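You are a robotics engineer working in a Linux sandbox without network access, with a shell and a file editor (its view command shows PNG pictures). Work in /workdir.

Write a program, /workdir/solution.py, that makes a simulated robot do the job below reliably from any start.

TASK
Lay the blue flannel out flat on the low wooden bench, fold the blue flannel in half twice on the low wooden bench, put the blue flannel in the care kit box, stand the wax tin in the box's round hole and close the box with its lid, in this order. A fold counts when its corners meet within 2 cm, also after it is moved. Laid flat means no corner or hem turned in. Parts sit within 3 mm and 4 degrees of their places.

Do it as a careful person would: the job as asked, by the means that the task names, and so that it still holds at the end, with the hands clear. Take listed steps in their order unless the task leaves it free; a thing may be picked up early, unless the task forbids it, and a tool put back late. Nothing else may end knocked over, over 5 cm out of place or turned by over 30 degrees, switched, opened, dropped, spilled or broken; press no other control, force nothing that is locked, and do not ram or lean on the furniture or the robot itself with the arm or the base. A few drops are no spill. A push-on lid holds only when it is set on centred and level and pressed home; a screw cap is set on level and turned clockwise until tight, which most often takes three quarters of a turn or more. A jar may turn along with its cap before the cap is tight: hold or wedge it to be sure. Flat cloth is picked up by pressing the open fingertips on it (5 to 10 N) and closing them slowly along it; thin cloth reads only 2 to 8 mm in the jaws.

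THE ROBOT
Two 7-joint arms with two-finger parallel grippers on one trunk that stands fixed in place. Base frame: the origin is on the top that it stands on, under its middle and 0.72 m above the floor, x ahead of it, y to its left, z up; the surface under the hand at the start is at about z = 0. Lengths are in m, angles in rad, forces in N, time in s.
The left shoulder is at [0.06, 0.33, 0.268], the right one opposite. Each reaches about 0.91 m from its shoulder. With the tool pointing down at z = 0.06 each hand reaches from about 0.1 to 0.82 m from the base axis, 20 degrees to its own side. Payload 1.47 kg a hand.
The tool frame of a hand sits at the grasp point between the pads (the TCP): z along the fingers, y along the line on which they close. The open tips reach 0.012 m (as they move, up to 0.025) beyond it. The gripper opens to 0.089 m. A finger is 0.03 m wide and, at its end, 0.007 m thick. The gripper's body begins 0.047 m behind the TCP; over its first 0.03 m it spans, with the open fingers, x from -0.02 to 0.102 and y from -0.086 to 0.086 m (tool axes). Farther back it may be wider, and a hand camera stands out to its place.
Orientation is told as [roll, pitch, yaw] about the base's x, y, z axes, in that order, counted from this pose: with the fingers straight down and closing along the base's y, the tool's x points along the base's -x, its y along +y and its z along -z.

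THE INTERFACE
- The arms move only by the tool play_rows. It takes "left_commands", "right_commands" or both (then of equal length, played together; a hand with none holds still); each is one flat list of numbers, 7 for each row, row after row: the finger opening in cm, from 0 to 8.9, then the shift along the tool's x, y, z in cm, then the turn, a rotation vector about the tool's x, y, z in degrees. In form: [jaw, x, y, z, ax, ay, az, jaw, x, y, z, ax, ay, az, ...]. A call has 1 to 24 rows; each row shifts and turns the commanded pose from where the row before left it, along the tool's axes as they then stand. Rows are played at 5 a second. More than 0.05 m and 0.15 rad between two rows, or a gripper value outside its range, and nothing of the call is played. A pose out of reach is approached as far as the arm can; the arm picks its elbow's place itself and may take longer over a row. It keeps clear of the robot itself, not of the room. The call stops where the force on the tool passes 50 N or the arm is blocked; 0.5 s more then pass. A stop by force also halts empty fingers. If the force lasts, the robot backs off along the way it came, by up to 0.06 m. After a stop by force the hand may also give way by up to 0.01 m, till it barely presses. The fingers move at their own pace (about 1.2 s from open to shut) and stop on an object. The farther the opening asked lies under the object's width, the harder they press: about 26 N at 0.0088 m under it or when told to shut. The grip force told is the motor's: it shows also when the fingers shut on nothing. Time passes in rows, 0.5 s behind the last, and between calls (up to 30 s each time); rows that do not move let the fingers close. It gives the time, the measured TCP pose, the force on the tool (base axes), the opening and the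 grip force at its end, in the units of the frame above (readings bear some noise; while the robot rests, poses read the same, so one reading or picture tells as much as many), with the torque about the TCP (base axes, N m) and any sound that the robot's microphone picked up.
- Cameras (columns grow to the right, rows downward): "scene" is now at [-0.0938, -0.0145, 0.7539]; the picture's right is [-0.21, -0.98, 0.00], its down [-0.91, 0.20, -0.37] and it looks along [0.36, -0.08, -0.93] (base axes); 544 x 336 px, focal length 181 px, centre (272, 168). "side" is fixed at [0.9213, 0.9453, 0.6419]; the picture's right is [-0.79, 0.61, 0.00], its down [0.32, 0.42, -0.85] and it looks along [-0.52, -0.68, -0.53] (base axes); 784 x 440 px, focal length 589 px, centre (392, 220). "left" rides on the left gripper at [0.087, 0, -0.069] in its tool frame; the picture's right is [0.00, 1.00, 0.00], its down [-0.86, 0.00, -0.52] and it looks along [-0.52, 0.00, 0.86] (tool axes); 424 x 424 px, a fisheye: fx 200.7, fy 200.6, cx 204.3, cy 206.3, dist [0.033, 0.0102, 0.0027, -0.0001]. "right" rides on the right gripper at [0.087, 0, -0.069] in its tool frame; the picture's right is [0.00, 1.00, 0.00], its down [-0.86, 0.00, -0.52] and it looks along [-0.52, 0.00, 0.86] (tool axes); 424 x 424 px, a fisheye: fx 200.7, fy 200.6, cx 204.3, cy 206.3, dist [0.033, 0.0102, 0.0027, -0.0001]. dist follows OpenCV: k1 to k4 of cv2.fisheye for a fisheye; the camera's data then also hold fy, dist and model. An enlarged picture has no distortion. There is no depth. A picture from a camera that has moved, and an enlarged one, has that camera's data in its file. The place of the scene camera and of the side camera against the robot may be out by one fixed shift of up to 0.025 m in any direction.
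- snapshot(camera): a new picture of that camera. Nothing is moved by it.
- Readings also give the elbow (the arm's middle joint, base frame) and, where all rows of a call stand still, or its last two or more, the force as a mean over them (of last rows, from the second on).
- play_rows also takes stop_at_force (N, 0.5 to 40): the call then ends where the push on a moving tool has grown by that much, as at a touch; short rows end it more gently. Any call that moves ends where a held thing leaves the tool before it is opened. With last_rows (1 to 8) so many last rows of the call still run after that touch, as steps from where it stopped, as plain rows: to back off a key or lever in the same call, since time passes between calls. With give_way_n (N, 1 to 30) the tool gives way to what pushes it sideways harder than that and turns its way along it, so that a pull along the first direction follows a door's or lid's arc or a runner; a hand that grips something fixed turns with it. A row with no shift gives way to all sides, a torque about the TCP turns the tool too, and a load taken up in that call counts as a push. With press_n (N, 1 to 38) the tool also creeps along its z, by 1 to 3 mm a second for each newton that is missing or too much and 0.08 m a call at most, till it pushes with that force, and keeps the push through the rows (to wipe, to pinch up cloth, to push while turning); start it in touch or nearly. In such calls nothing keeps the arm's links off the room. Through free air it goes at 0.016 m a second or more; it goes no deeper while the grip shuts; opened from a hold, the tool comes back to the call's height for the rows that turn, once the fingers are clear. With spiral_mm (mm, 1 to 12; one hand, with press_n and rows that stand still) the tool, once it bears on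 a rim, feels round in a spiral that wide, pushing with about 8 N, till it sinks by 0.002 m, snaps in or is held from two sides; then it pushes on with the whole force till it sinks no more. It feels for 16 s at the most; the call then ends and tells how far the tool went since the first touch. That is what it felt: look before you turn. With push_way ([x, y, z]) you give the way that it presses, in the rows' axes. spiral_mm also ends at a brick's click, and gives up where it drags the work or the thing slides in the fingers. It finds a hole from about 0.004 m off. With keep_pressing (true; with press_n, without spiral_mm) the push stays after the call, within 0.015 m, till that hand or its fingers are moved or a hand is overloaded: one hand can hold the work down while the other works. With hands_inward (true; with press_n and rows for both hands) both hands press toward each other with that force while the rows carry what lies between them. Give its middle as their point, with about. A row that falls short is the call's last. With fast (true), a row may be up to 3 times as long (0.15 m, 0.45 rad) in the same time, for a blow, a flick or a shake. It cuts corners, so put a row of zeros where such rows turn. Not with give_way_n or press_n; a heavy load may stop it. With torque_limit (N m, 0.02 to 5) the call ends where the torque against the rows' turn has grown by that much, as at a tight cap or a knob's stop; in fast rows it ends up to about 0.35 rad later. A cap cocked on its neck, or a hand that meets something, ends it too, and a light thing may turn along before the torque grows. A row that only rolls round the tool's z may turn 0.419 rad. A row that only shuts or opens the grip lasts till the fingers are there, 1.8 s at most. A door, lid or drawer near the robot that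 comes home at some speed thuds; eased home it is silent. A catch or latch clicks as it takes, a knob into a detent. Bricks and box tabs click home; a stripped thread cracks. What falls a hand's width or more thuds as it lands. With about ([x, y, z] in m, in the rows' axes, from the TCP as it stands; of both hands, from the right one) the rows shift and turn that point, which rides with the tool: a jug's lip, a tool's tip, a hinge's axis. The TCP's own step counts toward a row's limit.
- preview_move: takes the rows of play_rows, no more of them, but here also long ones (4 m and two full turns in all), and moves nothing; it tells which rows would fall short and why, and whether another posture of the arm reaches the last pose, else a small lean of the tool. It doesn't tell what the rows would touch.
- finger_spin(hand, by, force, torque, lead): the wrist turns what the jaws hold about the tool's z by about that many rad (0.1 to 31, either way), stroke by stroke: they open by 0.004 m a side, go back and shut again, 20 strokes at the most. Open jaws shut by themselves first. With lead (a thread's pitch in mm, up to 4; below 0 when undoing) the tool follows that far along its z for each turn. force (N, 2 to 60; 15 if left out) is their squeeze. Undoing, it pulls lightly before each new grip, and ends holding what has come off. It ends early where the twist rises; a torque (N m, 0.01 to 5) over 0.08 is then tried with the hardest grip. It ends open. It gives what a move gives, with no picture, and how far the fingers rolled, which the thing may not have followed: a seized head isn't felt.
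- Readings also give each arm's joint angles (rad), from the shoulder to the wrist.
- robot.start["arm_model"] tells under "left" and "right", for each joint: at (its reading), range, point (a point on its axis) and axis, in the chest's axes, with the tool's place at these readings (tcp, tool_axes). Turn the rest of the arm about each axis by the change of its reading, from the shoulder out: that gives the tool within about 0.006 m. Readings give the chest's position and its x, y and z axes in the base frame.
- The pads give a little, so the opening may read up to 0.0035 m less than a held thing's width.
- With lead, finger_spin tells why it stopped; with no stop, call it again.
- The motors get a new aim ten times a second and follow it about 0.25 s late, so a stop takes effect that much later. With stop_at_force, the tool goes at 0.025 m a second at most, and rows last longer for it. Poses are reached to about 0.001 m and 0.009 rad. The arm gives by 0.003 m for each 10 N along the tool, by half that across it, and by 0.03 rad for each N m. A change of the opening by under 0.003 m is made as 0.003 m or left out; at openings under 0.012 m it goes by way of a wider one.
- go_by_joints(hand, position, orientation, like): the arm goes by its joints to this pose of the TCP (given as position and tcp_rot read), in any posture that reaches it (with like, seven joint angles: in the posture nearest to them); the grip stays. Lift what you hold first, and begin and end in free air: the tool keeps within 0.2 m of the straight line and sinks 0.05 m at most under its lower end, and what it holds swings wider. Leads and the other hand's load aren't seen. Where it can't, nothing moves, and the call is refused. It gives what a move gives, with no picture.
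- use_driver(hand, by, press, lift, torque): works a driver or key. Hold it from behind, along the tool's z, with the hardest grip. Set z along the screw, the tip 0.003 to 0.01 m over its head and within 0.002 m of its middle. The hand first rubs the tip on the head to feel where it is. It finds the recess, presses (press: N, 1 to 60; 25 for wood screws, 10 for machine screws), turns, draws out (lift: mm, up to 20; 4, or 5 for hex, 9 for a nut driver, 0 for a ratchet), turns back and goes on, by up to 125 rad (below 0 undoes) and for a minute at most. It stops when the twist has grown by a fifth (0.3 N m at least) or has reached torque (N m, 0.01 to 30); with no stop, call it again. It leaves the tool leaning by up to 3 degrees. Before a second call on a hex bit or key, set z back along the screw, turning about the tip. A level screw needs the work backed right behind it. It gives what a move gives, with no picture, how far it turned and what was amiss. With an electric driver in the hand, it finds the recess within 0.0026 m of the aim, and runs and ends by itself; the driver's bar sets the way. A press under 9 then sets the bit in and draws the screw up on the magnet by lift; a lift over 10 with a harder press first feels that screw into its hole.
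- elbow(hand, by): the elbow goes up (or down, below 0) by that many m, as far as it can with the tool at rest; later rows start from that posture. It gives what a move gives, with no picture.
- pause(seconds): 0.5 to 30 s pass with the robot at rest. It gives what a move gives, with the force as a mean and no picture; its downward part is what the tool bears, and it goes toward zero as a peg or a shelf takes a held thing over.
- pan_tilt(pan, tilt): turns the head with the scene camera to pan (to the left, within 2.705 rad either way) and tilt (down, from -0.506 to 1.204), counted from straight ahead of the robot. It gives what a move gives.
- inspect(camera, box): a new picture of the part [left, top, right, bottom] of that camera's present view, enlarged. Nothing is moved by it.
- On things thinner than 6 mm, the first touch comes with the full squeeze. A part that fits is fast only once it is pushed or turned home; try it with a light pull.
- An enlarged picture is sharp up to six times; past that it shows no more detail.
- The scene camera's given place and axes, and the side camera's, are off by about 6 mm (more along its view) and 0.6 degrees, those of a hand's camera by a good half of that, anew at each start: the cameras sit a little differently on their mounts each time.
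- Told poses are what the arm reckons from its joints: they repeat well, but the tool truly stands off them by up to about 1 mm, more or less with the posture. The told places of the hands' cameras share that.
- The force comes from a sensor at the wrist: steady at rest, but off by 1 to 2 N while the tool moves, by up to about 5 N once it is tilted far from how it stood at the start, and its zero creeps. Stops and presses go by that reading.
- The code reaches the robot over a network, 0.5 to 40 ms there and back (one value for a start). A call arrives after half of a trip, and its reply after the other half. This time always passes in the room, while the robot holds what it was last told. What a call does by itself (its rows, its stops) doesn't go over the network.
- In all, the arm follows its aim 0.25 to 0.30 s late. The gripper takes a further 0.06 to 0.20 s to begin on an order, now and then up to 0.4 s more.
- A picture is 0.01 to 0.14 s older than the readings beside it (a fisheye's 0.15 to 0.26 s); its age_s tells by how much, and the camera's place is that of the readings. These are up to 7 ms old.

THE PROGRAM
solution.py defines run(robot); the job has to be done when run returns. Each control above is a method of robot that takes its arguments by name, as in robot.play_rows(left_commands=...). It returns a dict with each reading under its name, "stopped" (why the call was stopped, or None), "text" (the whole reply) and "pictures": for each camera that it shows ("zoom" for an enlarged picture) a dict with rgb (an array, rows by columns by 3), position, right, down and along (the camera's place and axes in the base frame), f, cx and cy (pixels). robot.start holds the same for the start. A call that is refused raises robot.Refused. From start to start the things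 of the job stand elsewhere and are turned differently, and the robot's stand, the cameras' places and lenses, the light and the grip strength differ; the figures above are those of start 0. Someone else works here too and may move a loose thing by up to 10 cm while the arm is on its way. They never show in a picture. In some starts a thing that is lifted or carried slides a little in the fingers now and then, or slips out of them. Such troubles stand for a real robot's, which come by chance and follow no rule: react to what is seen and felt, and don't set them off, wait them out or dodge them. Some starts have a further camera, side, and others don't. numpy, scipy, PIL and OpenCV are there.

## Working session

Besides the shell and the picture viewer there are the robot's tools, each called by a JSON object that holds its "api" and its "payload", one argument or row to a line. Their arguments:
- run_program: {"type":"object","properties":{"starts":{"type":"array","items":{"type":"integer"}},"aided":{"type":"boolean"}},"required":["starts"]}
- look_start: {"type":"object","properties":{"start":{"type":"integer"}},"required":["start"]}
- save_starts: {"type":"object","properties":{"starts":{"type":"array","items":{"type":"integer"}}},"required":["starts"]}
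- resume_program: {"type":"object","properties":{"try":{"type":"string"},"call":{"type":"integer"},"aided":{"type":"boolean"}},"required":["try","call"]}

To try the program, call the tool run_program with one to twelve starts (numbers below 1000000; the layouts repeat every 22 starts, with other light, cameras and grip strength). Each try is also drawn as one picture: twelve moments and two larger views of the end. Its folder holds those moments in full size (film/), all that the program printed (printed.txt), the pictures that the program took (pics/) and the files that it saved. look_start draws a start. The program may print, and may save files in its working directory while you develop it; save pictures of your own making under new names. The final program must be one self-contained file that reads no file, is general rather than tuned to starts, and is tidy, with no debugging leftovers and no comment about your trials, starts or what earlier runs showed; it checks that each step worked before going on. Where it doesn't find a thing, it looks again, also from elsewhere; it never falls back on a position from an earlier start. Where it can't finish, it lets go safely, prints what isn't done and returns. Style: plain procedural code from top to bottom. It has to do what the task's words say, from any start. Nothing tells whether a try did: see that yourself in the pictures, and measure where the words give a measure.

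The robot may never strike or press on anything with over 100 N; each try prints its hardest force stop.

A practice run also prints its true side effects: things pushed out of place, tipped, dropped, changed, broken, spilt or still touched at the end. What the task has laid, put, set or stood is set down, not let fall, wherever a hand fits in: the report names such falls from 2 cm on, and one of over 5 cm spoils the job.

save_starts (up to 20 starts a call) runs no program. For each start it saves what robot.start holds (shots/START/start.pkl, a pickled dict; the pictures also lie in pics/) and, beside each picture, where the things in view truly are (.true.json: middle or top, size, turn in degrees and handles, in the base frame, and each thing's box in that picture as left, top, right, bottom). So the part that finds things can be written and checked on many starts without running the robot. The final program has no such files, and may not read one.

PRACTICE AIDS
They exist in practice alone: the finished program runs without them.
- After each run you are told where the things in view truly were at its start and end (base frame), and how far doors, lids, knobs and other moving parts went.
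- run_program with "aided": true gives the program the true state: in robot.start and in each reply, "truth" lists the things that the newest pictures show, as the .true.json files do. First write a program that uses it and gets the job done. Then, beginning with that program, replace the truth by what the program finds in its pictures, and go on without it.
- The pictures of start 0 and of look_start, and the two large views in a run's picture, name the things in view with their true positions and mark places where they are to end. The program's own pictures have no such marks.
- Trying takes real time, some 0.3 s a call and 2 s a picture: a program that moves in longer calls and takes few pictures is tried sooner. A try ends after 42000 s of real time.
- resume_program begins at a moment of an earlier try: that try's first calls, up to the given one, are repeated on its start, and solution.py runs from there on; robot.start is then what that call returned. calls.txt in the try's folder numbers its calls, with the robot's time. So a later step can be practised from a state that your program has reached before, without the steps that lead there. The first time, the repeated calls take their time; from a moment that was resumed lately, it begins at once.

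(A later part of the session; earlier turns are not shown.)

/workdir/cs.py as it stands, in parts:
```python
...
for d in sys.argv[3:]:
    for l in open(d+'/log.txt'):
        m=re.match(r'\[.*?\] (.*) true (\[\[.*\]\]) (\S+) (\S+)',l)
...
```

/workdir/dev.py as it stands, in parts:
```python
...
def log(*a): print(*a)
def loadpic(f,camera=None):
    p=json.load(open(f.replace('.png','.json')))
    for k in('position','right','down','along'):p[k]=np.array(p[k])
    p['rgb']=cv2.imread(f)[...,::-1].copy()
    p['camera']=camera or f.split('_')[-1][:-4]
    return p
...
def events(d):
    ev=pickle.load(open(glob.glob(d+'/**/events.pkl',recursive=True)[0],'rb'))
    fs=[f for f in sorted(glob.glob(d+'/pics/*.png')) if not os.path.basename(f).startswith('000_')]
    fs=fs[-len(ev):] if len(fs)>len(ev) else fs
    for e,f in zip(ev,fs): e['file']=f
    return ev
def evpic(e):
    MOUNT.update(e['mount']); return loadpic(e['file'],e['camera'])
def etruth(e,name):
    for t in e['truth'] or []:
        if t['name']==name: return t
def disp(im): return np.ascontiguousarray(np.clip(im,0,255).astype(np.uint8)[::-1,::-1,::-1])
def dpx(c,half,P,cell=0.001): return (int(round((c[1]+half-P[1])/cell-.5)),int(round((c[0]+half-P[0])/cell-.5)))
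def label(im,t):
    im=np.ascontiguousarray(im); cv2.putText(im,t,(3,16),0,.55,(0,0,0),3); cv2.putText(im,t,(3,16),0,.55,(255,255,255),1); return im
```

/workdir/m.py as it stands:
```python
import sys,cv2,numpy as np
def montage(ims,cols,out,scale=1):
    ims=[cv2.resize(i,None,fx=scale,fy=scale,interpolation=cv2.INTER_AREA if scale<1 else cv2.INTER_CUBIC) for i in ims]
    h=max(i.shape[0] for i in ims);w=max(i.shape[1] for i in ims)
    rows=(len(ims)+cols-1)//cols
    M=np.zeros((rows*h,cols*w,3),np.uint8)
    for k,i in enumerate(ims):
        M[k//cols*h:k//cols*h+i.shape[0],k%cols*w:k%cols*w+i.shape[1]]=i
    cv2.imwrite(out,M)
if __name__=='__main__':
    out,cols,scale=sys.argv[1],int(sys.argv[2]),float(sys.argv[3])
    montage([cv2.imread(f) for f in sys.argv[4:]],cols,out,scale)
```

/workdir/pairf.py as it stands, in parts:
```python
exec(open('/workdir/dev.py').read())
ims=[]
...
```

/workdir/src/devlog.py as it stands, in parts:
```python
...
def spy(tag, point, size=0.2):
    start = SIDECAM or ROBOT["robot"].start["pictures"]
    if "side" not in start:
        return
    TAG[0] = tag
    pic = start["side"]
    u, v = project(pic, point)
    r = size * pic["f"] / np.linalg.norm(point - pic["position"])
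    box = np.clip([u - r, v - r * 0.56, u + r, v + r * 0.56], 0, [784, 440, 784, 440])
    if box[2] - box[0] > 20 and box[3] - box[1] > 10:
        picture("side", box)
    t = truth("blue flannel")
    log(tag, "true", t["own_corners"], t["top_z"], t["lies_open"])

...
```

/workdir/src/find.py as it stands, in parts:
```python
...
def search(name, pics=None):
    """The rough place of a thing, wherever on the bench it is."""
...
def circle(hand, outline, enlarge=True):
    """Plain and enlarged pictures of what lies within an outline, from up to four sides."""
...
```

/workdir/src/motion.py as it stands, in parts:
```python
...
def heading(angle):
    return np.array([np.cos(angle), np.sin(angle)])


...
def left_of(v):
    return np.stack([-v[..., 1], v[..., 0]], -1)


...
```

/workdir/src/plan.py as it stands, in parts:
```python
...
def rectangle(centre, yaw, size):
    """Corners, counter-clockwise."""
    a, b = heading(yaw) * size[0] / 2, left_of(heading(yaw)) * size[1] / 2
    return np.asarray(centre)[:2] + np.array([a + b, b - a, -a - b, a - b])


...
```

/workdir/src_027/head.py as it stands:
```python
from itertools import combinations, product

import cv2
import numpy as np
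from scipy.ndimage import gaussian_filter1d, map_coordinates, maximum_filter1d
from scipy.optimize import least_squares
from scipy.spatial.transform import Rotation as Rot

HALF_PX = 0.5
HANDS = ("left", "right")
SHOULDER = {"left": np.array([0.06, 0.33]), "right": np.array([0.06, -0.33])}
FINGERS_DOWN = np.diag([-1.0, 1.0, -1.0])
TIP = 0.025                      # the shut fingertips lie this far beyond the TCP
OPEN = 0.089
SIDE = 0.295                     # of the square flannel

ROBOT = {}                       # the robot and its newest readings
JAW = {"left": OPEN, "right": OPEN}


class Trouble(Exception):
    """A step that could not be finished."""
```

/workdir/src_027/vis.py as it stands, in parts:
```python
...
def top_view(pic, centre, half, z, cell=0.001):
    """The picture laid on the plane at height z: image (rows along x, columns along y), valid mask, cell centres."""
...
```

View /tmp/a.png

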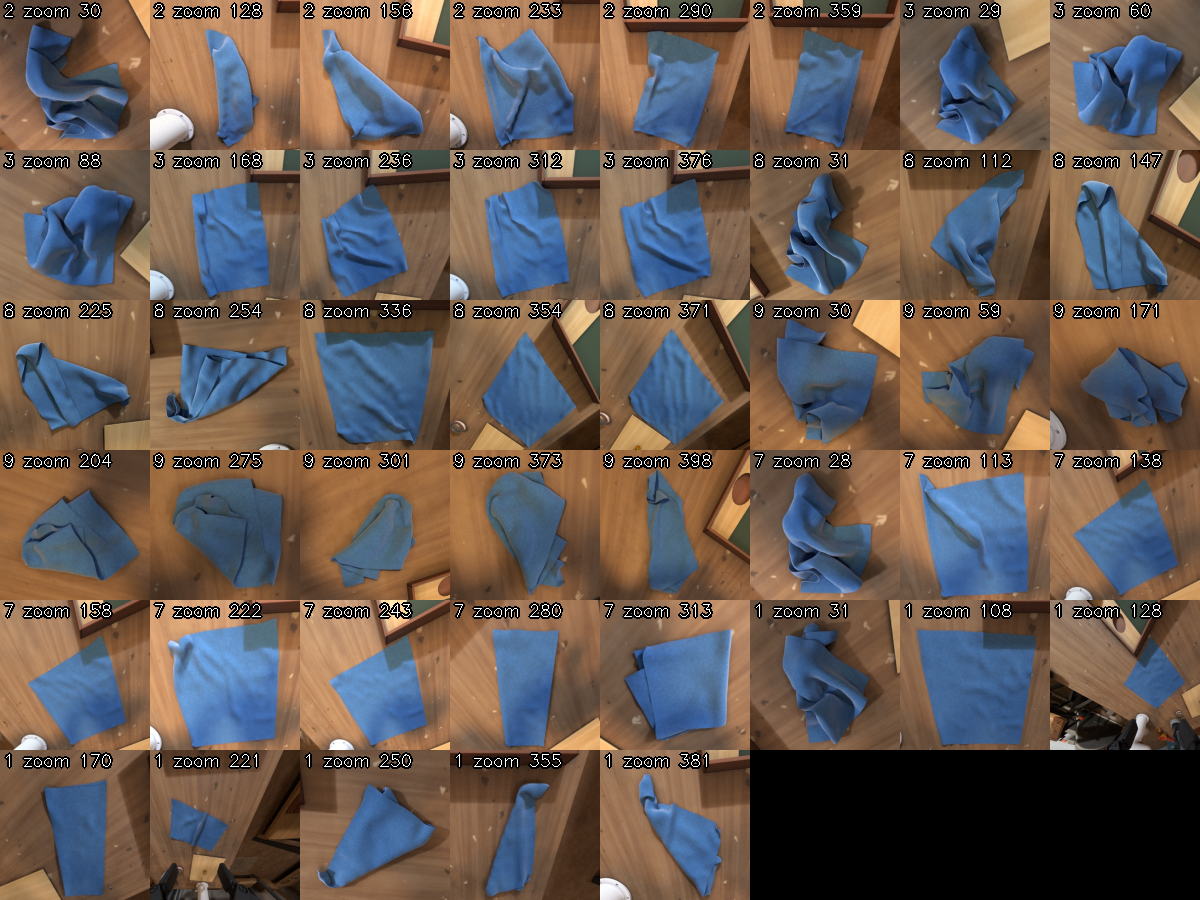

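```bash
cd /workdir && cat > gripv.py <<'E'
# gripv.py rundir:clock ... : top view (zoom picture before that clock) with finger footprints of the bite at that clock and true corners
import re
exec(open('/workdir/dev.py').read())
ims=[]
for a in sys.argv[1:]:
    d,t=a.split(':'); d='/workdir/runs/'+d; t=float(t)
    L=[l for l in open(d+'/log.txt') if re.match(r'\[ *[\d.]+ +\d+\] bite',l) and float(l[1:].split()[0])>=t][0]
    t=float(L[1:].split()[0]); p=np.array(re.search(r'bite \w+ \[(.*?)\]',L).group(1).split(),float); w=re.search(r' w ([\d.]+)',L).group(1)
    ev=[e for e in events(d) if e['clock']<t and e['tag'] in('close','zoom')][-4:]
    e=min(ev,key=lambda e:np.linalg.norm(np.array(e['position'])[:2]-p[:2]))
    half=0.075; cell=0.0005; c=p[:2]
    im=disp(top_view(evpic(e),c,half,0.002,cell)[0])
    for s in(1,-1):
        r=rectangle(p[:2]+s*0.0235*left_of(heading(p[3])),p[3],(0.03,0.007))
        cv2.polylines(im,[np.array([dpx(c,half,q,cell) for q in r])],True,(0,255,255),1)
    tr=etruth(e,'blue flannel')
    if tr:
        for k,q in enumerate(tr['own_corners']): cv2.circle(im,dpx(c,half,q,cell),3,(0,0,255),-1); cv2.putText(im,'%d z%.0f'%(k,q[2]*1000),dpx(c,half,q,cell),0,.4,(0,0,255))
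    ims.append(label(im,'%s %.0f w%.1f'%(d.split('start')[-1],t,float(w)*1000)))
montage(ims,4,'/tmp/a.png',1)
E
for s in 0 1 2 3 4 5 6 7 8 9 10 11; do echo -n "$s: "; grep -a "\] bite" runs/028_start$s/log.txt | head -3 | sed 's/\].*bite//; s/\[ *\([0-9.]*\).* \(left\|right\).* w \([0-9.]*\) \([0-9.]*\).*/\1 \2 \3 \4;/' | tr '\n' ' '; echo; done; python3 gripv.py 028_start3:30 028_start3:65 028_start3:95 028_start3:120 028_start9:30 028_start9:65 028_start9:90 028_start2:30 028_start8:30 028_start8:60 028_start7:30 028_start7:60 028_start0:30 028_start1:30 028_start4:30 028_start5:30
```

```text
0: 51.8 left 0.0038 17.2; 89.2 right 0.0029 8.4; 155.3 left 0.0029 8.6; 
1: 55.3 left 0.0026 26.1; 86.3 right 0.0029 5.5; 147.8 left 0.0029 7.2; 
2: 59.2 right 0.0059 21.0; 100.2 left 0.0028 13.2; 137.2 left 0.0024 22.7; 
3: 51.9 left 0.0 22.4; 80.2 left 0.0016 27.9; 115.0 left 0.0048 5.1; 
4: 50.6 left 0.0023 28.1; 81.1 right 0.0029 11.7; 165.0 left 0.0029 4.7; 
5: 57.4 left 0.0026 27.8; 94.5 right 0.0032 7.6; 183.1 left 0.0029 4.5; 
6: 59.6 left 0.0032 8.1; 92.4 right 0.0027 9.4; 180.1 left 0.0027 22.6; 
7: 57.7 left 0.0033 8.7; 88.9 right 0.0063 3.1; 181.1 left 0.0023 23.8; 
8: 56.6 left 0.0088 18.1; 87.7 right 0.0027 5.1; 127.4 left 0.0024 8.5; 
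9: 52.4 left 0.0 22.6; 87.1 left 0.0023 3.7; 112.1 right 0.0075 17.1; 
10: 64.8 right 0.0027 10.2; 97.8 left 0.0027 8.5; 184.5 left 0.0027 4.7; 
11: 53.8 left 0.0025 17.5; 86.4 right 0.0027 11.3; 148.3 left 0.0025 28.2; 
```

View /tmp/a.png

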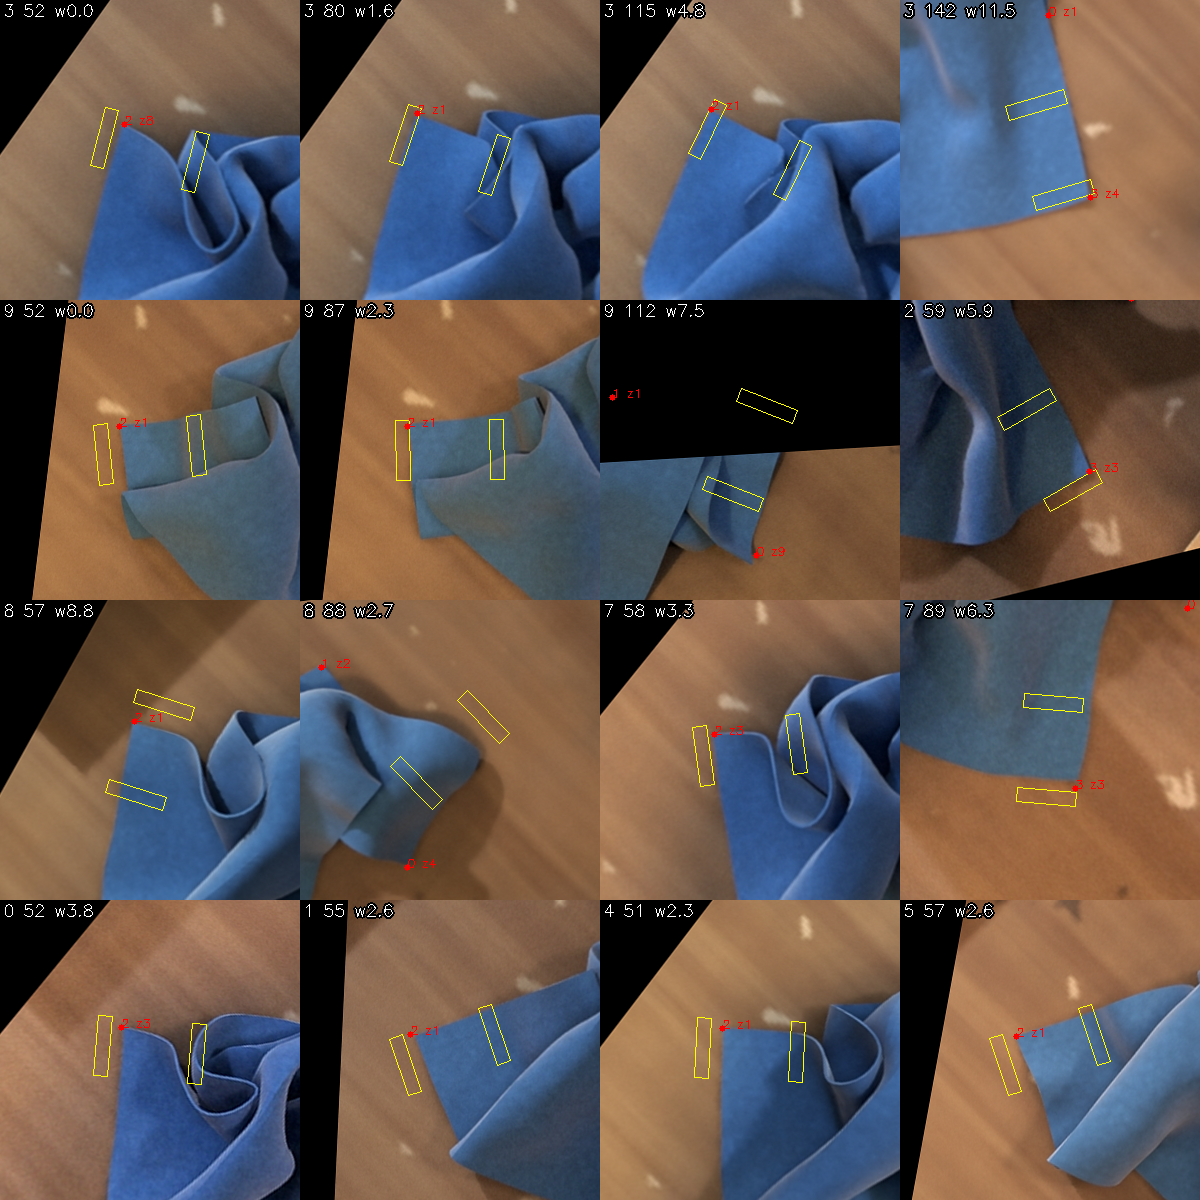

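```bash
cd /workdir && wc -l src/*.py && cat src/head.py src/devlog.py src/motion.py
```

```text
    90 src/base.py
   448 src/clothact.py
   190 src/clothvis.py
    87 src/devlog.py
    45 src/e1.py
    30 src/e2.py
   108 src/e3.py
    20 src/e4.py
   155 src/e5.py
    92 src/e6.py
    25 src/e7.py
   130 src/find.py
    23 src/head.py
    28 src/l1.py
    44 src/l2.py
    34 src/l3.py
   297 src/motion.py
   116 src/plan.py
   203 src/rigid.py
   173 src/rigidact.py
   125 src/vis.py
  2463 total
from itertools import combinations, permutations, product

import cv2
import numpy as np
from scipy.ndimage import gaussian_filter1d, map_coordinates, maximum_filter1d
from scipy.optimize import least_squares
from scipy.spatial.transform import Rotation as Rot

HALF_PX = 0.5
HANDS = ("left", "right")
SHOULDER = {"left": np.array([0.06, 0.33]), "right": np.array([0.06, -0.33])}
FINGERS_DOWN = np.diag([-1.0, 1.0, -1.0])
TIP = 0.025                      # the shut fingertips lie this far beyond the TCP
OPEN = 0.089
SIDE = 0.295                     # of the square flannel

ROBOT = {}                       # the robot and its newest readings
JAW = {"left": OPEN, "right": OPEN}
AT = {}                          # where the things were last seen


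class Trouble(Exception):
    """A step that could not be finished."""

import pickle, time, traceback
np.set_printoptions(precision=4, suppress=True, linewidth=200)
EVENTS = []
TAG = [""]
SIDECAM = {}
T0 = time.time()

def log(*a):
    with open("log.txt", "a") as f:
        print(f"[{ROBOT.get('clock', 0):6.1f} {time.time() - T0:5.0f}]", *a, file=f)

def note_picture(pic):
    EVENTS.append({"tag": TAG[0], "camera": pic["camera"], "position": pic["position"], "cx": pic["cx"], "clock": ROBOT["clock"], "truth": ROBOT.get("truth"),
                   "mount": {k: v.copy() for k, v in MOUNT.items()}, "pose": {h: measured(h) for h in HANDS}})
    pickle.dump(EVENTS, open("events.pkl", "wb"))

def truth(name):
    for e in [ROBOT] + EVENTS[::-1] + [ROBOT["robot"].start]:
        for t in e.get("truth") or []:
            if t["name"] == name:
                return t

def show(tag, *hands):
    for h in hands or HANDS:
        log(tag, h, measured(h), "F", ROBOT[h + "_wrist_force"], "w", ROBOT[h + "_grip_width"], ROBOT[h + "_grasp_force"], "q", ROBOT[h + "_joint angles"])

def spy(tag, point, size=0.2):
    start = SIDECAM or ROBOT["robot"].start["pictures"]
    if "side" not in start:
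        return
    TAG[0] = tag
    pic = start["side"]
    u, v = project(pic, point)
    r = size * pic["f"] / np.linalg.norm(point - pic["position"])
    box = np.clip([u - r, v - r * 0.56, u + r, v + r * 0.56], 0, [784, 440, 784, 440])
    if box[2] - box[0] > 20 and box[3] - box[1] > 10:
        picture("side", box)
    t = truth("blue flannel")
    log(tag, "true", t["own_corners"], t["top_z"], t["lies_open"])

STAT = []
V = {}

def check(name, place, share):
    t = truth({"box": "care kit box", "lid": "maple box lid", "tin": "red wax tin"}[name])
    if t:
        log("check", name, TAG[0], "share %.2f" % share, "err mm", ((place[:2] - t["centre"][:2]) * 1000).round(1), "deg", np.degrees(wrap(place[2] - np.radians(t["yaw"]), np.pi)).round(1) * (name != "tin"),
            "z", place[3].round(4), place[4:], "true", t["centre"], t["tilt"])

def cloth_stat(shown, view):
    t = truth("blue flannel")
    text = "\n %.0fs s%s a%.2f" % (ROBOT["clock"], shown, view["area"] / SIDE**2)
    if t:
        oc = np.array(t["own_corners"])
        d = np.sort(np.linalg.norm(oc[:, None] - oc[None], axis=-1)[np.triu_indices(4, 1)])
        log("seen", shown, "true", t["own_corners"], t["lies_open"], t["top_z"])
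        d = (d * 1000).round().astype(int)
        text += " %s o%.2f z%.0f" % (d[-1:] if d[-1] < 120 else d[:2] if d[1] < 120 else d[:4], t["lies_open"], t["top_z"] * 1000)
    STAT.append(text + ":")

def note_bite(hands):
    for hand in hands:
        show("bite", hand)
    STAT.append("/".join("%s%.1f" % (hand[0], width(hand) * 1000) for hand in hands))

def corner_name(point):
    t = truth("blue flannel")
    if not t:
        return "?"
    d = np.linalg.norm(np.array(t["own_corners"])[:, :2] - point, axis=1)
    return str(d.argmin()) if d.min() < 0.012 else "x"

def note_corners(corners):
    log("corners", [(corner_name(c["point"]), c["point"], round(c["doubt"], 1)) for c in corners])

def note_pair(corners, first, held):
    STAT.append("pair(%s)" % " ".join(h[0] + corner_name(corners[h]["point"]) + "*" * (h == first) for h in HANDS) + "drag%.0f" % (1000 * np.linalg.norm(held[:2] - corners[first]["grip"][:2])))

def note_trouble(trouble):
    log(traceback.format_exc())
    STAT.append("!! " + str(trouble).replace("the commanded pose", "|").split("|")[0][:90])

def note_call(name):
    if name not in ("snapshot", "inspect"):
        with open("moves.txt", "a") as f:
            print("%.1f" % ROBOT["clock"], name, *[x for h in HANDS for x in (h[0], measured(h)[:4].round(3), np.round(ROBOT[h + "_joint angles"], 2), ROBOT[h + "_grip_width"], ROBOT[h + "_grasp_force"])], file=f)

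# ---------------------------------------------------------------- moving
# A pose is [x, y, z, yaw, lean x, lean y, opening]: the place of the shut fingertips, the unwrapped turn about the
# vertical, a lean as a level rotation vector, and the finger opening.

STILL = np.array([0.003, 0.003, 0.003, 0.02, 0.02, 0.02])


def call(name, **arguments):
    reply = getattr(ROBOT["robot"], name)(**arguments)
    ROBOT.update(reply)
    note_call(name)
    return reply


def other(hand):
    return HANDS[hand == "left"]


def heading(angle):
    return np.array([np.cos(angle), np.sin(angle)])


def angle_of(v):
    return np.arctan2(v[..., 1], v[..., 0])


def wrap(angle, period=2 * np.pi):
    return (angle + period / 2) % period - period / 2


def left_of(v):
    return np.stack([-v[..., 1], v[..., 0]], -1)


def pose(xy, z, yaw, jaw, toward=(0.0, 0.0)):
    """toward: the level direction that the wrist leans to, as long as the lean in rad."""
    return np.array([xy[0], xy[1], z, yaw, -toward[1], toward[0], jaw], float)


def tool_axes(p):
    return (Rot.from_rotvec([p[4], p[5], 0]) * Rot.from_euler("z", p[3])).as_matrix() @ FINGERS_DOWN


def pose_of(tip, axes, about, jaw):
    """The pose of fingertips with these tool axes, its yaw within half a turn of about."""
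    lean = np.cross([0, 0, 1.0], -axes[:, 2])
    lean = unit(lean) * np.arctan2(np.linalg.norm(lean), -axes[2, 2])
    upright = Rot.from_rotvec(-lean).as_matrix() @ axes @ FINGERS_DOWN
    return np.r_[tip, about + wrap(angle_of(upright[:2, 0]) - about), lean[:2], jaw]


def measured(hand):
    axes = Rot.from_euler("xyz", ROBOT[hand + "_tcp_rot"]).as_matrix() @ FINGERS_DOWN
    tip = np.array(ROBOT[hand + "_position"]) + TIP * axes[:, 2]
    wrist = ROBOT[hand + "_joint angles"][6] * (1 if hand == "left" else -1)
    return pose_of(tip, axes, angle_of(tip[:2] - SHOULDER[hand]) - np.pi + wrist, JAW[hand])


def width(hand):
    return ROBOT[hand + "_grip_width"]


def holds(hand):
    return JAW[hand] == 0 and width(hand) > 0.0008


def must(stopped):
    if stopped:
        raise Trouble(stopped)


def changed(p, xy=None, z=None, yaw=None, jaw=None, toward=None):
    return pose(p[:2] if xy is None else xy, p[2] if z is None else z, p[3] if yaw is None else yaw,
                p[6] if jaw is None else jaw, (p[5], -p[4]) if toward is None else toward)


def play(tracks, **options):
    """Plays rows of poses, one list for each hand that moves."""
    rows = {}
    for hand, track in tracks.items():
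        track = [measured(hand)] + list(track)
        axes = [tool_axes(p) for p in track]
        tcp = [p[:3] - TIP * a[:, 2] for p, a in zip(track, axes)]
        rows[hand] = [[np.clip(track[k + 1][6], 0, OPEN) * 100, *(axes[k].T @ (tcp[k + 1] - tcp[k]) * 100),
                       *Rot.from_matrix(axes[k].T @ axes[k + 1]).as_rotvec(degrees=True)] for k in range(len(track) - 1)]
    for first in range(0, len(rows[hand]), 24):
        part = {hand: np.round(r[first:first + 24], 4) for hand, r in rows.items()}
        reply = call("play_rows", **{hand + "_commands": r.ravel().tolist() for hand, r in part.items()}, **options)
        JAW.update({hand: r[-1, 0] / 100 for hand, r in part.items()})
        if reply["stopped"]:
            log("stopped", reply["stopped"])
            return reply["stopped"]
    for hand, track in tracks.items():
        if np.linalg.norm((measured(hand) - track[-1])[:3]) > 0.012 and "press_n" not in options:
            log("fell short", hand, track[-1], reply["text"])
            return "the %s hand fell short" % hand
    return None


def move(paths, step=0.04, turn=0.13, jaw_step=1.0, rest=0, **options):
    """Moves one hand or both through the given poses in straight lines; tells why it was stopped, if it was."""
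    paths = {hand: np.vstack([measured(hand), path]) for hand, path in paths.items()}
    tracks = {hand: [] for hand in paths}
    steps = np.broadcast_to(step, len(next(iter(paths.values()))) - 1)
    for k, length in enumerate(steps):
        count = 1
        for path in paths.values():
            d = path[k + 1] - path[k]
            count = max(count, np.linalg.norm(d[:3]) / length, np.linalg.norm(d[3:6]) / turn, abs(d[6]) / jaw_step)
        count = int(np.ceil(count - 1e-6))
        for hand, path in paths.items():
            tracks[hand] += list(np.linspace(path[k], path[k + 1], count + 1)[1:])
    return play({hand: track + track[-1:] * rest for hand, track in tracks.items()}, **options)


def segment_gap(a, b, c, d):
    """Distance between the segments ab and cd; below zero where they cross."""
    def to_segment(p, s, t):
        along = np.clip(((p - s) * (t - s)).sum(-1) / (((t - s) ** 2).sum(-1) + 1e-12), 0, 1)
        return np.linalg.norm(p - s - along[..., None] * (t - s), axis=-1)
    gap = np.minimum(np.minimum(to_segment(a, c, d), to_segment(b, c, d)), np.minimum(to_segment(c, a, b), to_segment(d, a, b)))
    crossing = (cross(b - a, c - a) * cross(b - a, d - a) < 0) & (cross(d - c, a - c) * cross(d - c, b - c) < 0)
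    return np.where(crossing, -gap, gap)


def reach_room(hand, xy):
    """How far inside its upright working range a hand is at this place."""
    out = np.linalg.norm(xy - SHOULDER[hand], axis=-1)
    return np.minimum(np.minimum(0.71 - out, out - 0.25), np.minimum(np.linalg.norm(xy - SHOULDER[other(hand)], axis=-1), np.linalg.norm(xy, axis=-1)) - 0.16)


def pair_room(left, right):
    apart = segment_gap(SHOULDER["left"], left, SHOULDER["right"], right) - 0.10
    return np.minimum(np.minimum(reach_room("left", left), reach_room("right", right)), apart)


def hand_balls(hand, p):
    """Balls that enclose a hand and its forearm: centres and radii."""
    linkage = 0.025 + p[6] / 2
    local = np.array([[0, 0, -0.015, 0.02], [0, linkage, -0.06, 0.02], [0, -linkage, -0.06, 0.02], [0, 0.02, -0.1, 0.04],
                      [0, -0.02, -0.1, 0.04], [0, 0.02, -0.14, 0.04], [0, -0.02, -0.14, 0.04], [0, 0, -0.2, 0.047], [0, 0, -0.26, 0.05],
                      [0.094, 0, -0.11, 0.025], [0.06, 0, -0.135, 0.015], [-0.036, 0, -0.125, 0.023]])
    centres = p[:3] + local[:, :3] @ tool_axes(p).T
    back = np.r_[SHOULDER[hand], 0.55] - centres[8]
    forearm = centres[8] + np.outer([0.076, 0.15, 0.22, 0.29], unit(back))
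    return np.vstack([centres, forearm]), np.r_[local[:, 3], [0.058] * 4]


def hands_gap(left, right):
    (a, ra), (b, rb) = hand_balls("left", left), hand_balls("right", right)
    return (np.linalg.norm(a[:, None] - b[None], axis=-1) - ra[:, None] - rb[None]).min()


def way_gap(left, right):
    """The least gap between the hands along two paths that are followed together."""
    return min(hands_gap(a, b) for k in range(len(left) - 1)
               for a, b in zip(np.linspace(left[k], left[k + 1], 9), np.linspace(right[k], right[k + 1], 9)))


def wrist_room(hand, path):
    """How far the wrist stays from the ends of its turn along a path."""
    path = np.atleast_2d(path)
    return (3.05 - np.abs(path[:, 3] - angle_of(path[:, :2] - SHOULDER[hand]) + np.pi)).min()


def leaned(hand, p):
    """The pose with the wrist leaned toward the shoulder as far as the reach asks."""
    out = p[:2] - SHOULDER[hand]
    short = np.linalg.norm(out) - (0.056 + np.sqrt(0.649**2 - (p[2] + 0.004) ** 2))
    return p if short <= 0 else changed(p, toward=-unit(out) * min(short / 0.24, 0.6))


def within_reach(hand, p):
    wrist = p[:3] - 0.325 * tool_axes(p)[:, 2]
    return np.hypot(np.linalg.norm(wrist[:2] - SHOULDER[hand]) - 0.076, wrist[2] - 0.321) < 0.645


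def turned(path, by):
    return np.asarray(path) + [0, 0, 0, by, 0, 0, 0]


def best_turn(hand, path, period=np.pi):
    """The path with the hand turned by whole periods so that the wrist has room and least to turn."""
    now = measured(hand)[3]
    choices = [turned(path, k * period) for k in range(-8, 9)]
    return min(choices, key=lambda c: abs(np.atleast_2d(c)[0, 3] - now) - 30 * min(wrist_room(hand, c) - 0.4, 0))


def best_turns(paths):
    """As best_turn for two hands, which also have to keep clear of each other; None where they can't. A hand that holds
    something stays turned as it is."""
    choices = {hand: [c for c in (turned(paths[hand], k * np.pi) for k in ([0] if holds(hand) else range(-5, 6))) if wrist_room(hand, c) > 0.1]
               for hand in HANDS}
    best, least = None, np.inf
    for left, right in product(choices["left"], choices["right"]):
        gap = way_gap(left, right)
        cost = -300 * min(gap - 0.025, 0) + sum(abs(c[0, 3] - measured(hand)[3]) - 20 * min(wrist_room(hand, c) - 0.4, 0)
                                                for hand, c in zip(HANDS, (left, right)))
        if gap > 0.004 and cost < least:
            best, least = {"left": left, "right": right}, cost
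    return best


def within_turn(hand, xy, yaw):
    toward = angle_of(xy - SHOULDER[hand])
    return np.clip(yaw, toward - 5.6, toward - 0.65)


def parked(hand):
    xy, now = SHOULDER[hand] + 0.33 * heading(-0.6 if hand == "right" else 0.45), measured(hand)
    return pose(xy, 0.2, within_turn(hand, xy, now[3]), now[6])


def arc(hand, start, end):
    """About the poses that a hand passes when its joints turn evenly from one pose to the other."""
    path, out = np.linspace(start, end, 12), np.array([start[:2], end[:2]]) - SHOULDER[hand]
    path[:, :2] = SHOULDER[hand] + (np.linspace(*np.linalg.norm(out, axis=1), 12) * heading(np.linspace(*angle_of(out), 12))).T
    return path


def go(hand, p):
    """Brings a hand to a pose by its joints, with the elbow above the line from the shoulder to the hand."""
    if (np.abs(p - measured(hand))[:6] < STILL).all() and abs(ROBOT[hand + "_joint angles"][2]) < 0.2:
        return
    axes, out, sign = tool_axes(p), angle_of(p[:2] - SHOULDER[hand]), -1 if hand == "left" else 1
    try:
        stopped = call("go_by_joints", hand=hand, position=(p[:3] - TIP * axes[:, 2]).tolist(),
                       orientation=Rot.from_matrix(axes @ FINGERS_DOWN).as_euler("xyz").tolist(),
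                       like=[sign * out, 0.1, 0, 2.1, 0, 0.9, sign * (out - p[3] - np.pi)])["stopped"]
    except ROBOT["robot"].Refused as refusal:
        log("refused", hand, p, refusal)
        STAT.append("refused")
        stopped = move({hand: arc(hand, measured(hand), changed(p, jaw=JAW[hand]))[1:]})
    if stopped:
        raise Trouble("the %s hand was stopped on its way: %s" % (hand, stopped))


def route_gap(route):
    """The least gap between the hands when they go to these poses one after the other."""
    at, least = {hand: measured(hand) for hand in HANDS}, np.inf
    for hand, goal in route:
        for at[hand] in arc(hand, at[hand], goal)[1:]:
            least = min(least, hands_gap(at["left"], at["right"]))
    return least


def travel(goals):
    """Brings hands to new poses, well above the bench and clear of each other. An empty hand that has no goal steps aside."""
    goals = {**{hand: parked(hand) for hand in HANDS if not holds(hand)}, **goals}
    legs, aside = list(goals.items()), [(hand, parked(hand)) for hand in goals]
    routes = [before + after for before in ([], aside[:1], aside[1:], aside, aside[::-1]) for after in (legs, legs[::-1])]
    now = {hand: measured(hand) for hand in HANDS}
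    last = hands_gap(*({**now, **goals}[hand] for hand in HANDS))
    route = max(routes, key=lambda route: min(route_gap(route), 0.03, last - 0.002))
    if route_gap(route) < min(0.0, hands_gap(now["left"], now["right"]) - 0.002):
        raise Trouble("the hands would meet")
    for hand, goal in route:
        go(hand, goal)


def picture(camera, box=None):
    reply = call("snapshot", camera=camera) if box is None else call("inspect", camera=camera, box=[int(v) for v in box])
    pic = dict(reply["pictures"][camera if box is None else "zoom"], camera=camera)
    note_picture(pic)
    return pic


def enlarged(pic, points):
    """A new, enlarged picture of the part of a camera's present view that holds these points."""
    uv = project(pic, points)
    size = np.clip(np.ptp(uv, axis=0).max(), 72, 420)
    corner = np.clip((uv.min(0) + uv.max(0) - size) / 2, 0, 423 - size)
    return picture(pic["camera"], [*corner, *(corner.astype(int) + int(size))])


def look_pose(hand, xy, height, yaw, ahead=None, aside=0.0):
    """The pose that holds the hand's camera at this height with the place that far ahead of it and to its left, or as near
    to that as the robot's own body allows."""
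    ahead = 0.13 * height if ahead is None else ahead
    xy = xy + (0.087 - ahead) * heading(yaw) - aside * left_of(heading(yaw))
    for post, least in ((np.zeros(2), 0.17), (SHOULDER[other(hand)], 0.23), (SHOULDER[hand], 0.25)):
        xy = post + unit(xy - post) * max(np.linalg.norm(xy - post), least)
    return leaned(hand, pose(xy, height - 0.094, within_turn(hand, xy, yaw), OPEN))


def look_from(hand, p):
    travel({hand: p})
    play({hand: [changed(measured(hand), jaw=OPEN)]})
    return picture(hand)


def look_down(xy, height, yaw=None, **offsets):
    """A picture from the left hand above a place."""
    xy = np.asarray(xy, float)[:2]
    yaw = within_turn("left", xy, measured("left")[3] if yaw is None else yaw)
    return look_from("left", look_pose("left", xy, height, yaw, **offsets))
```

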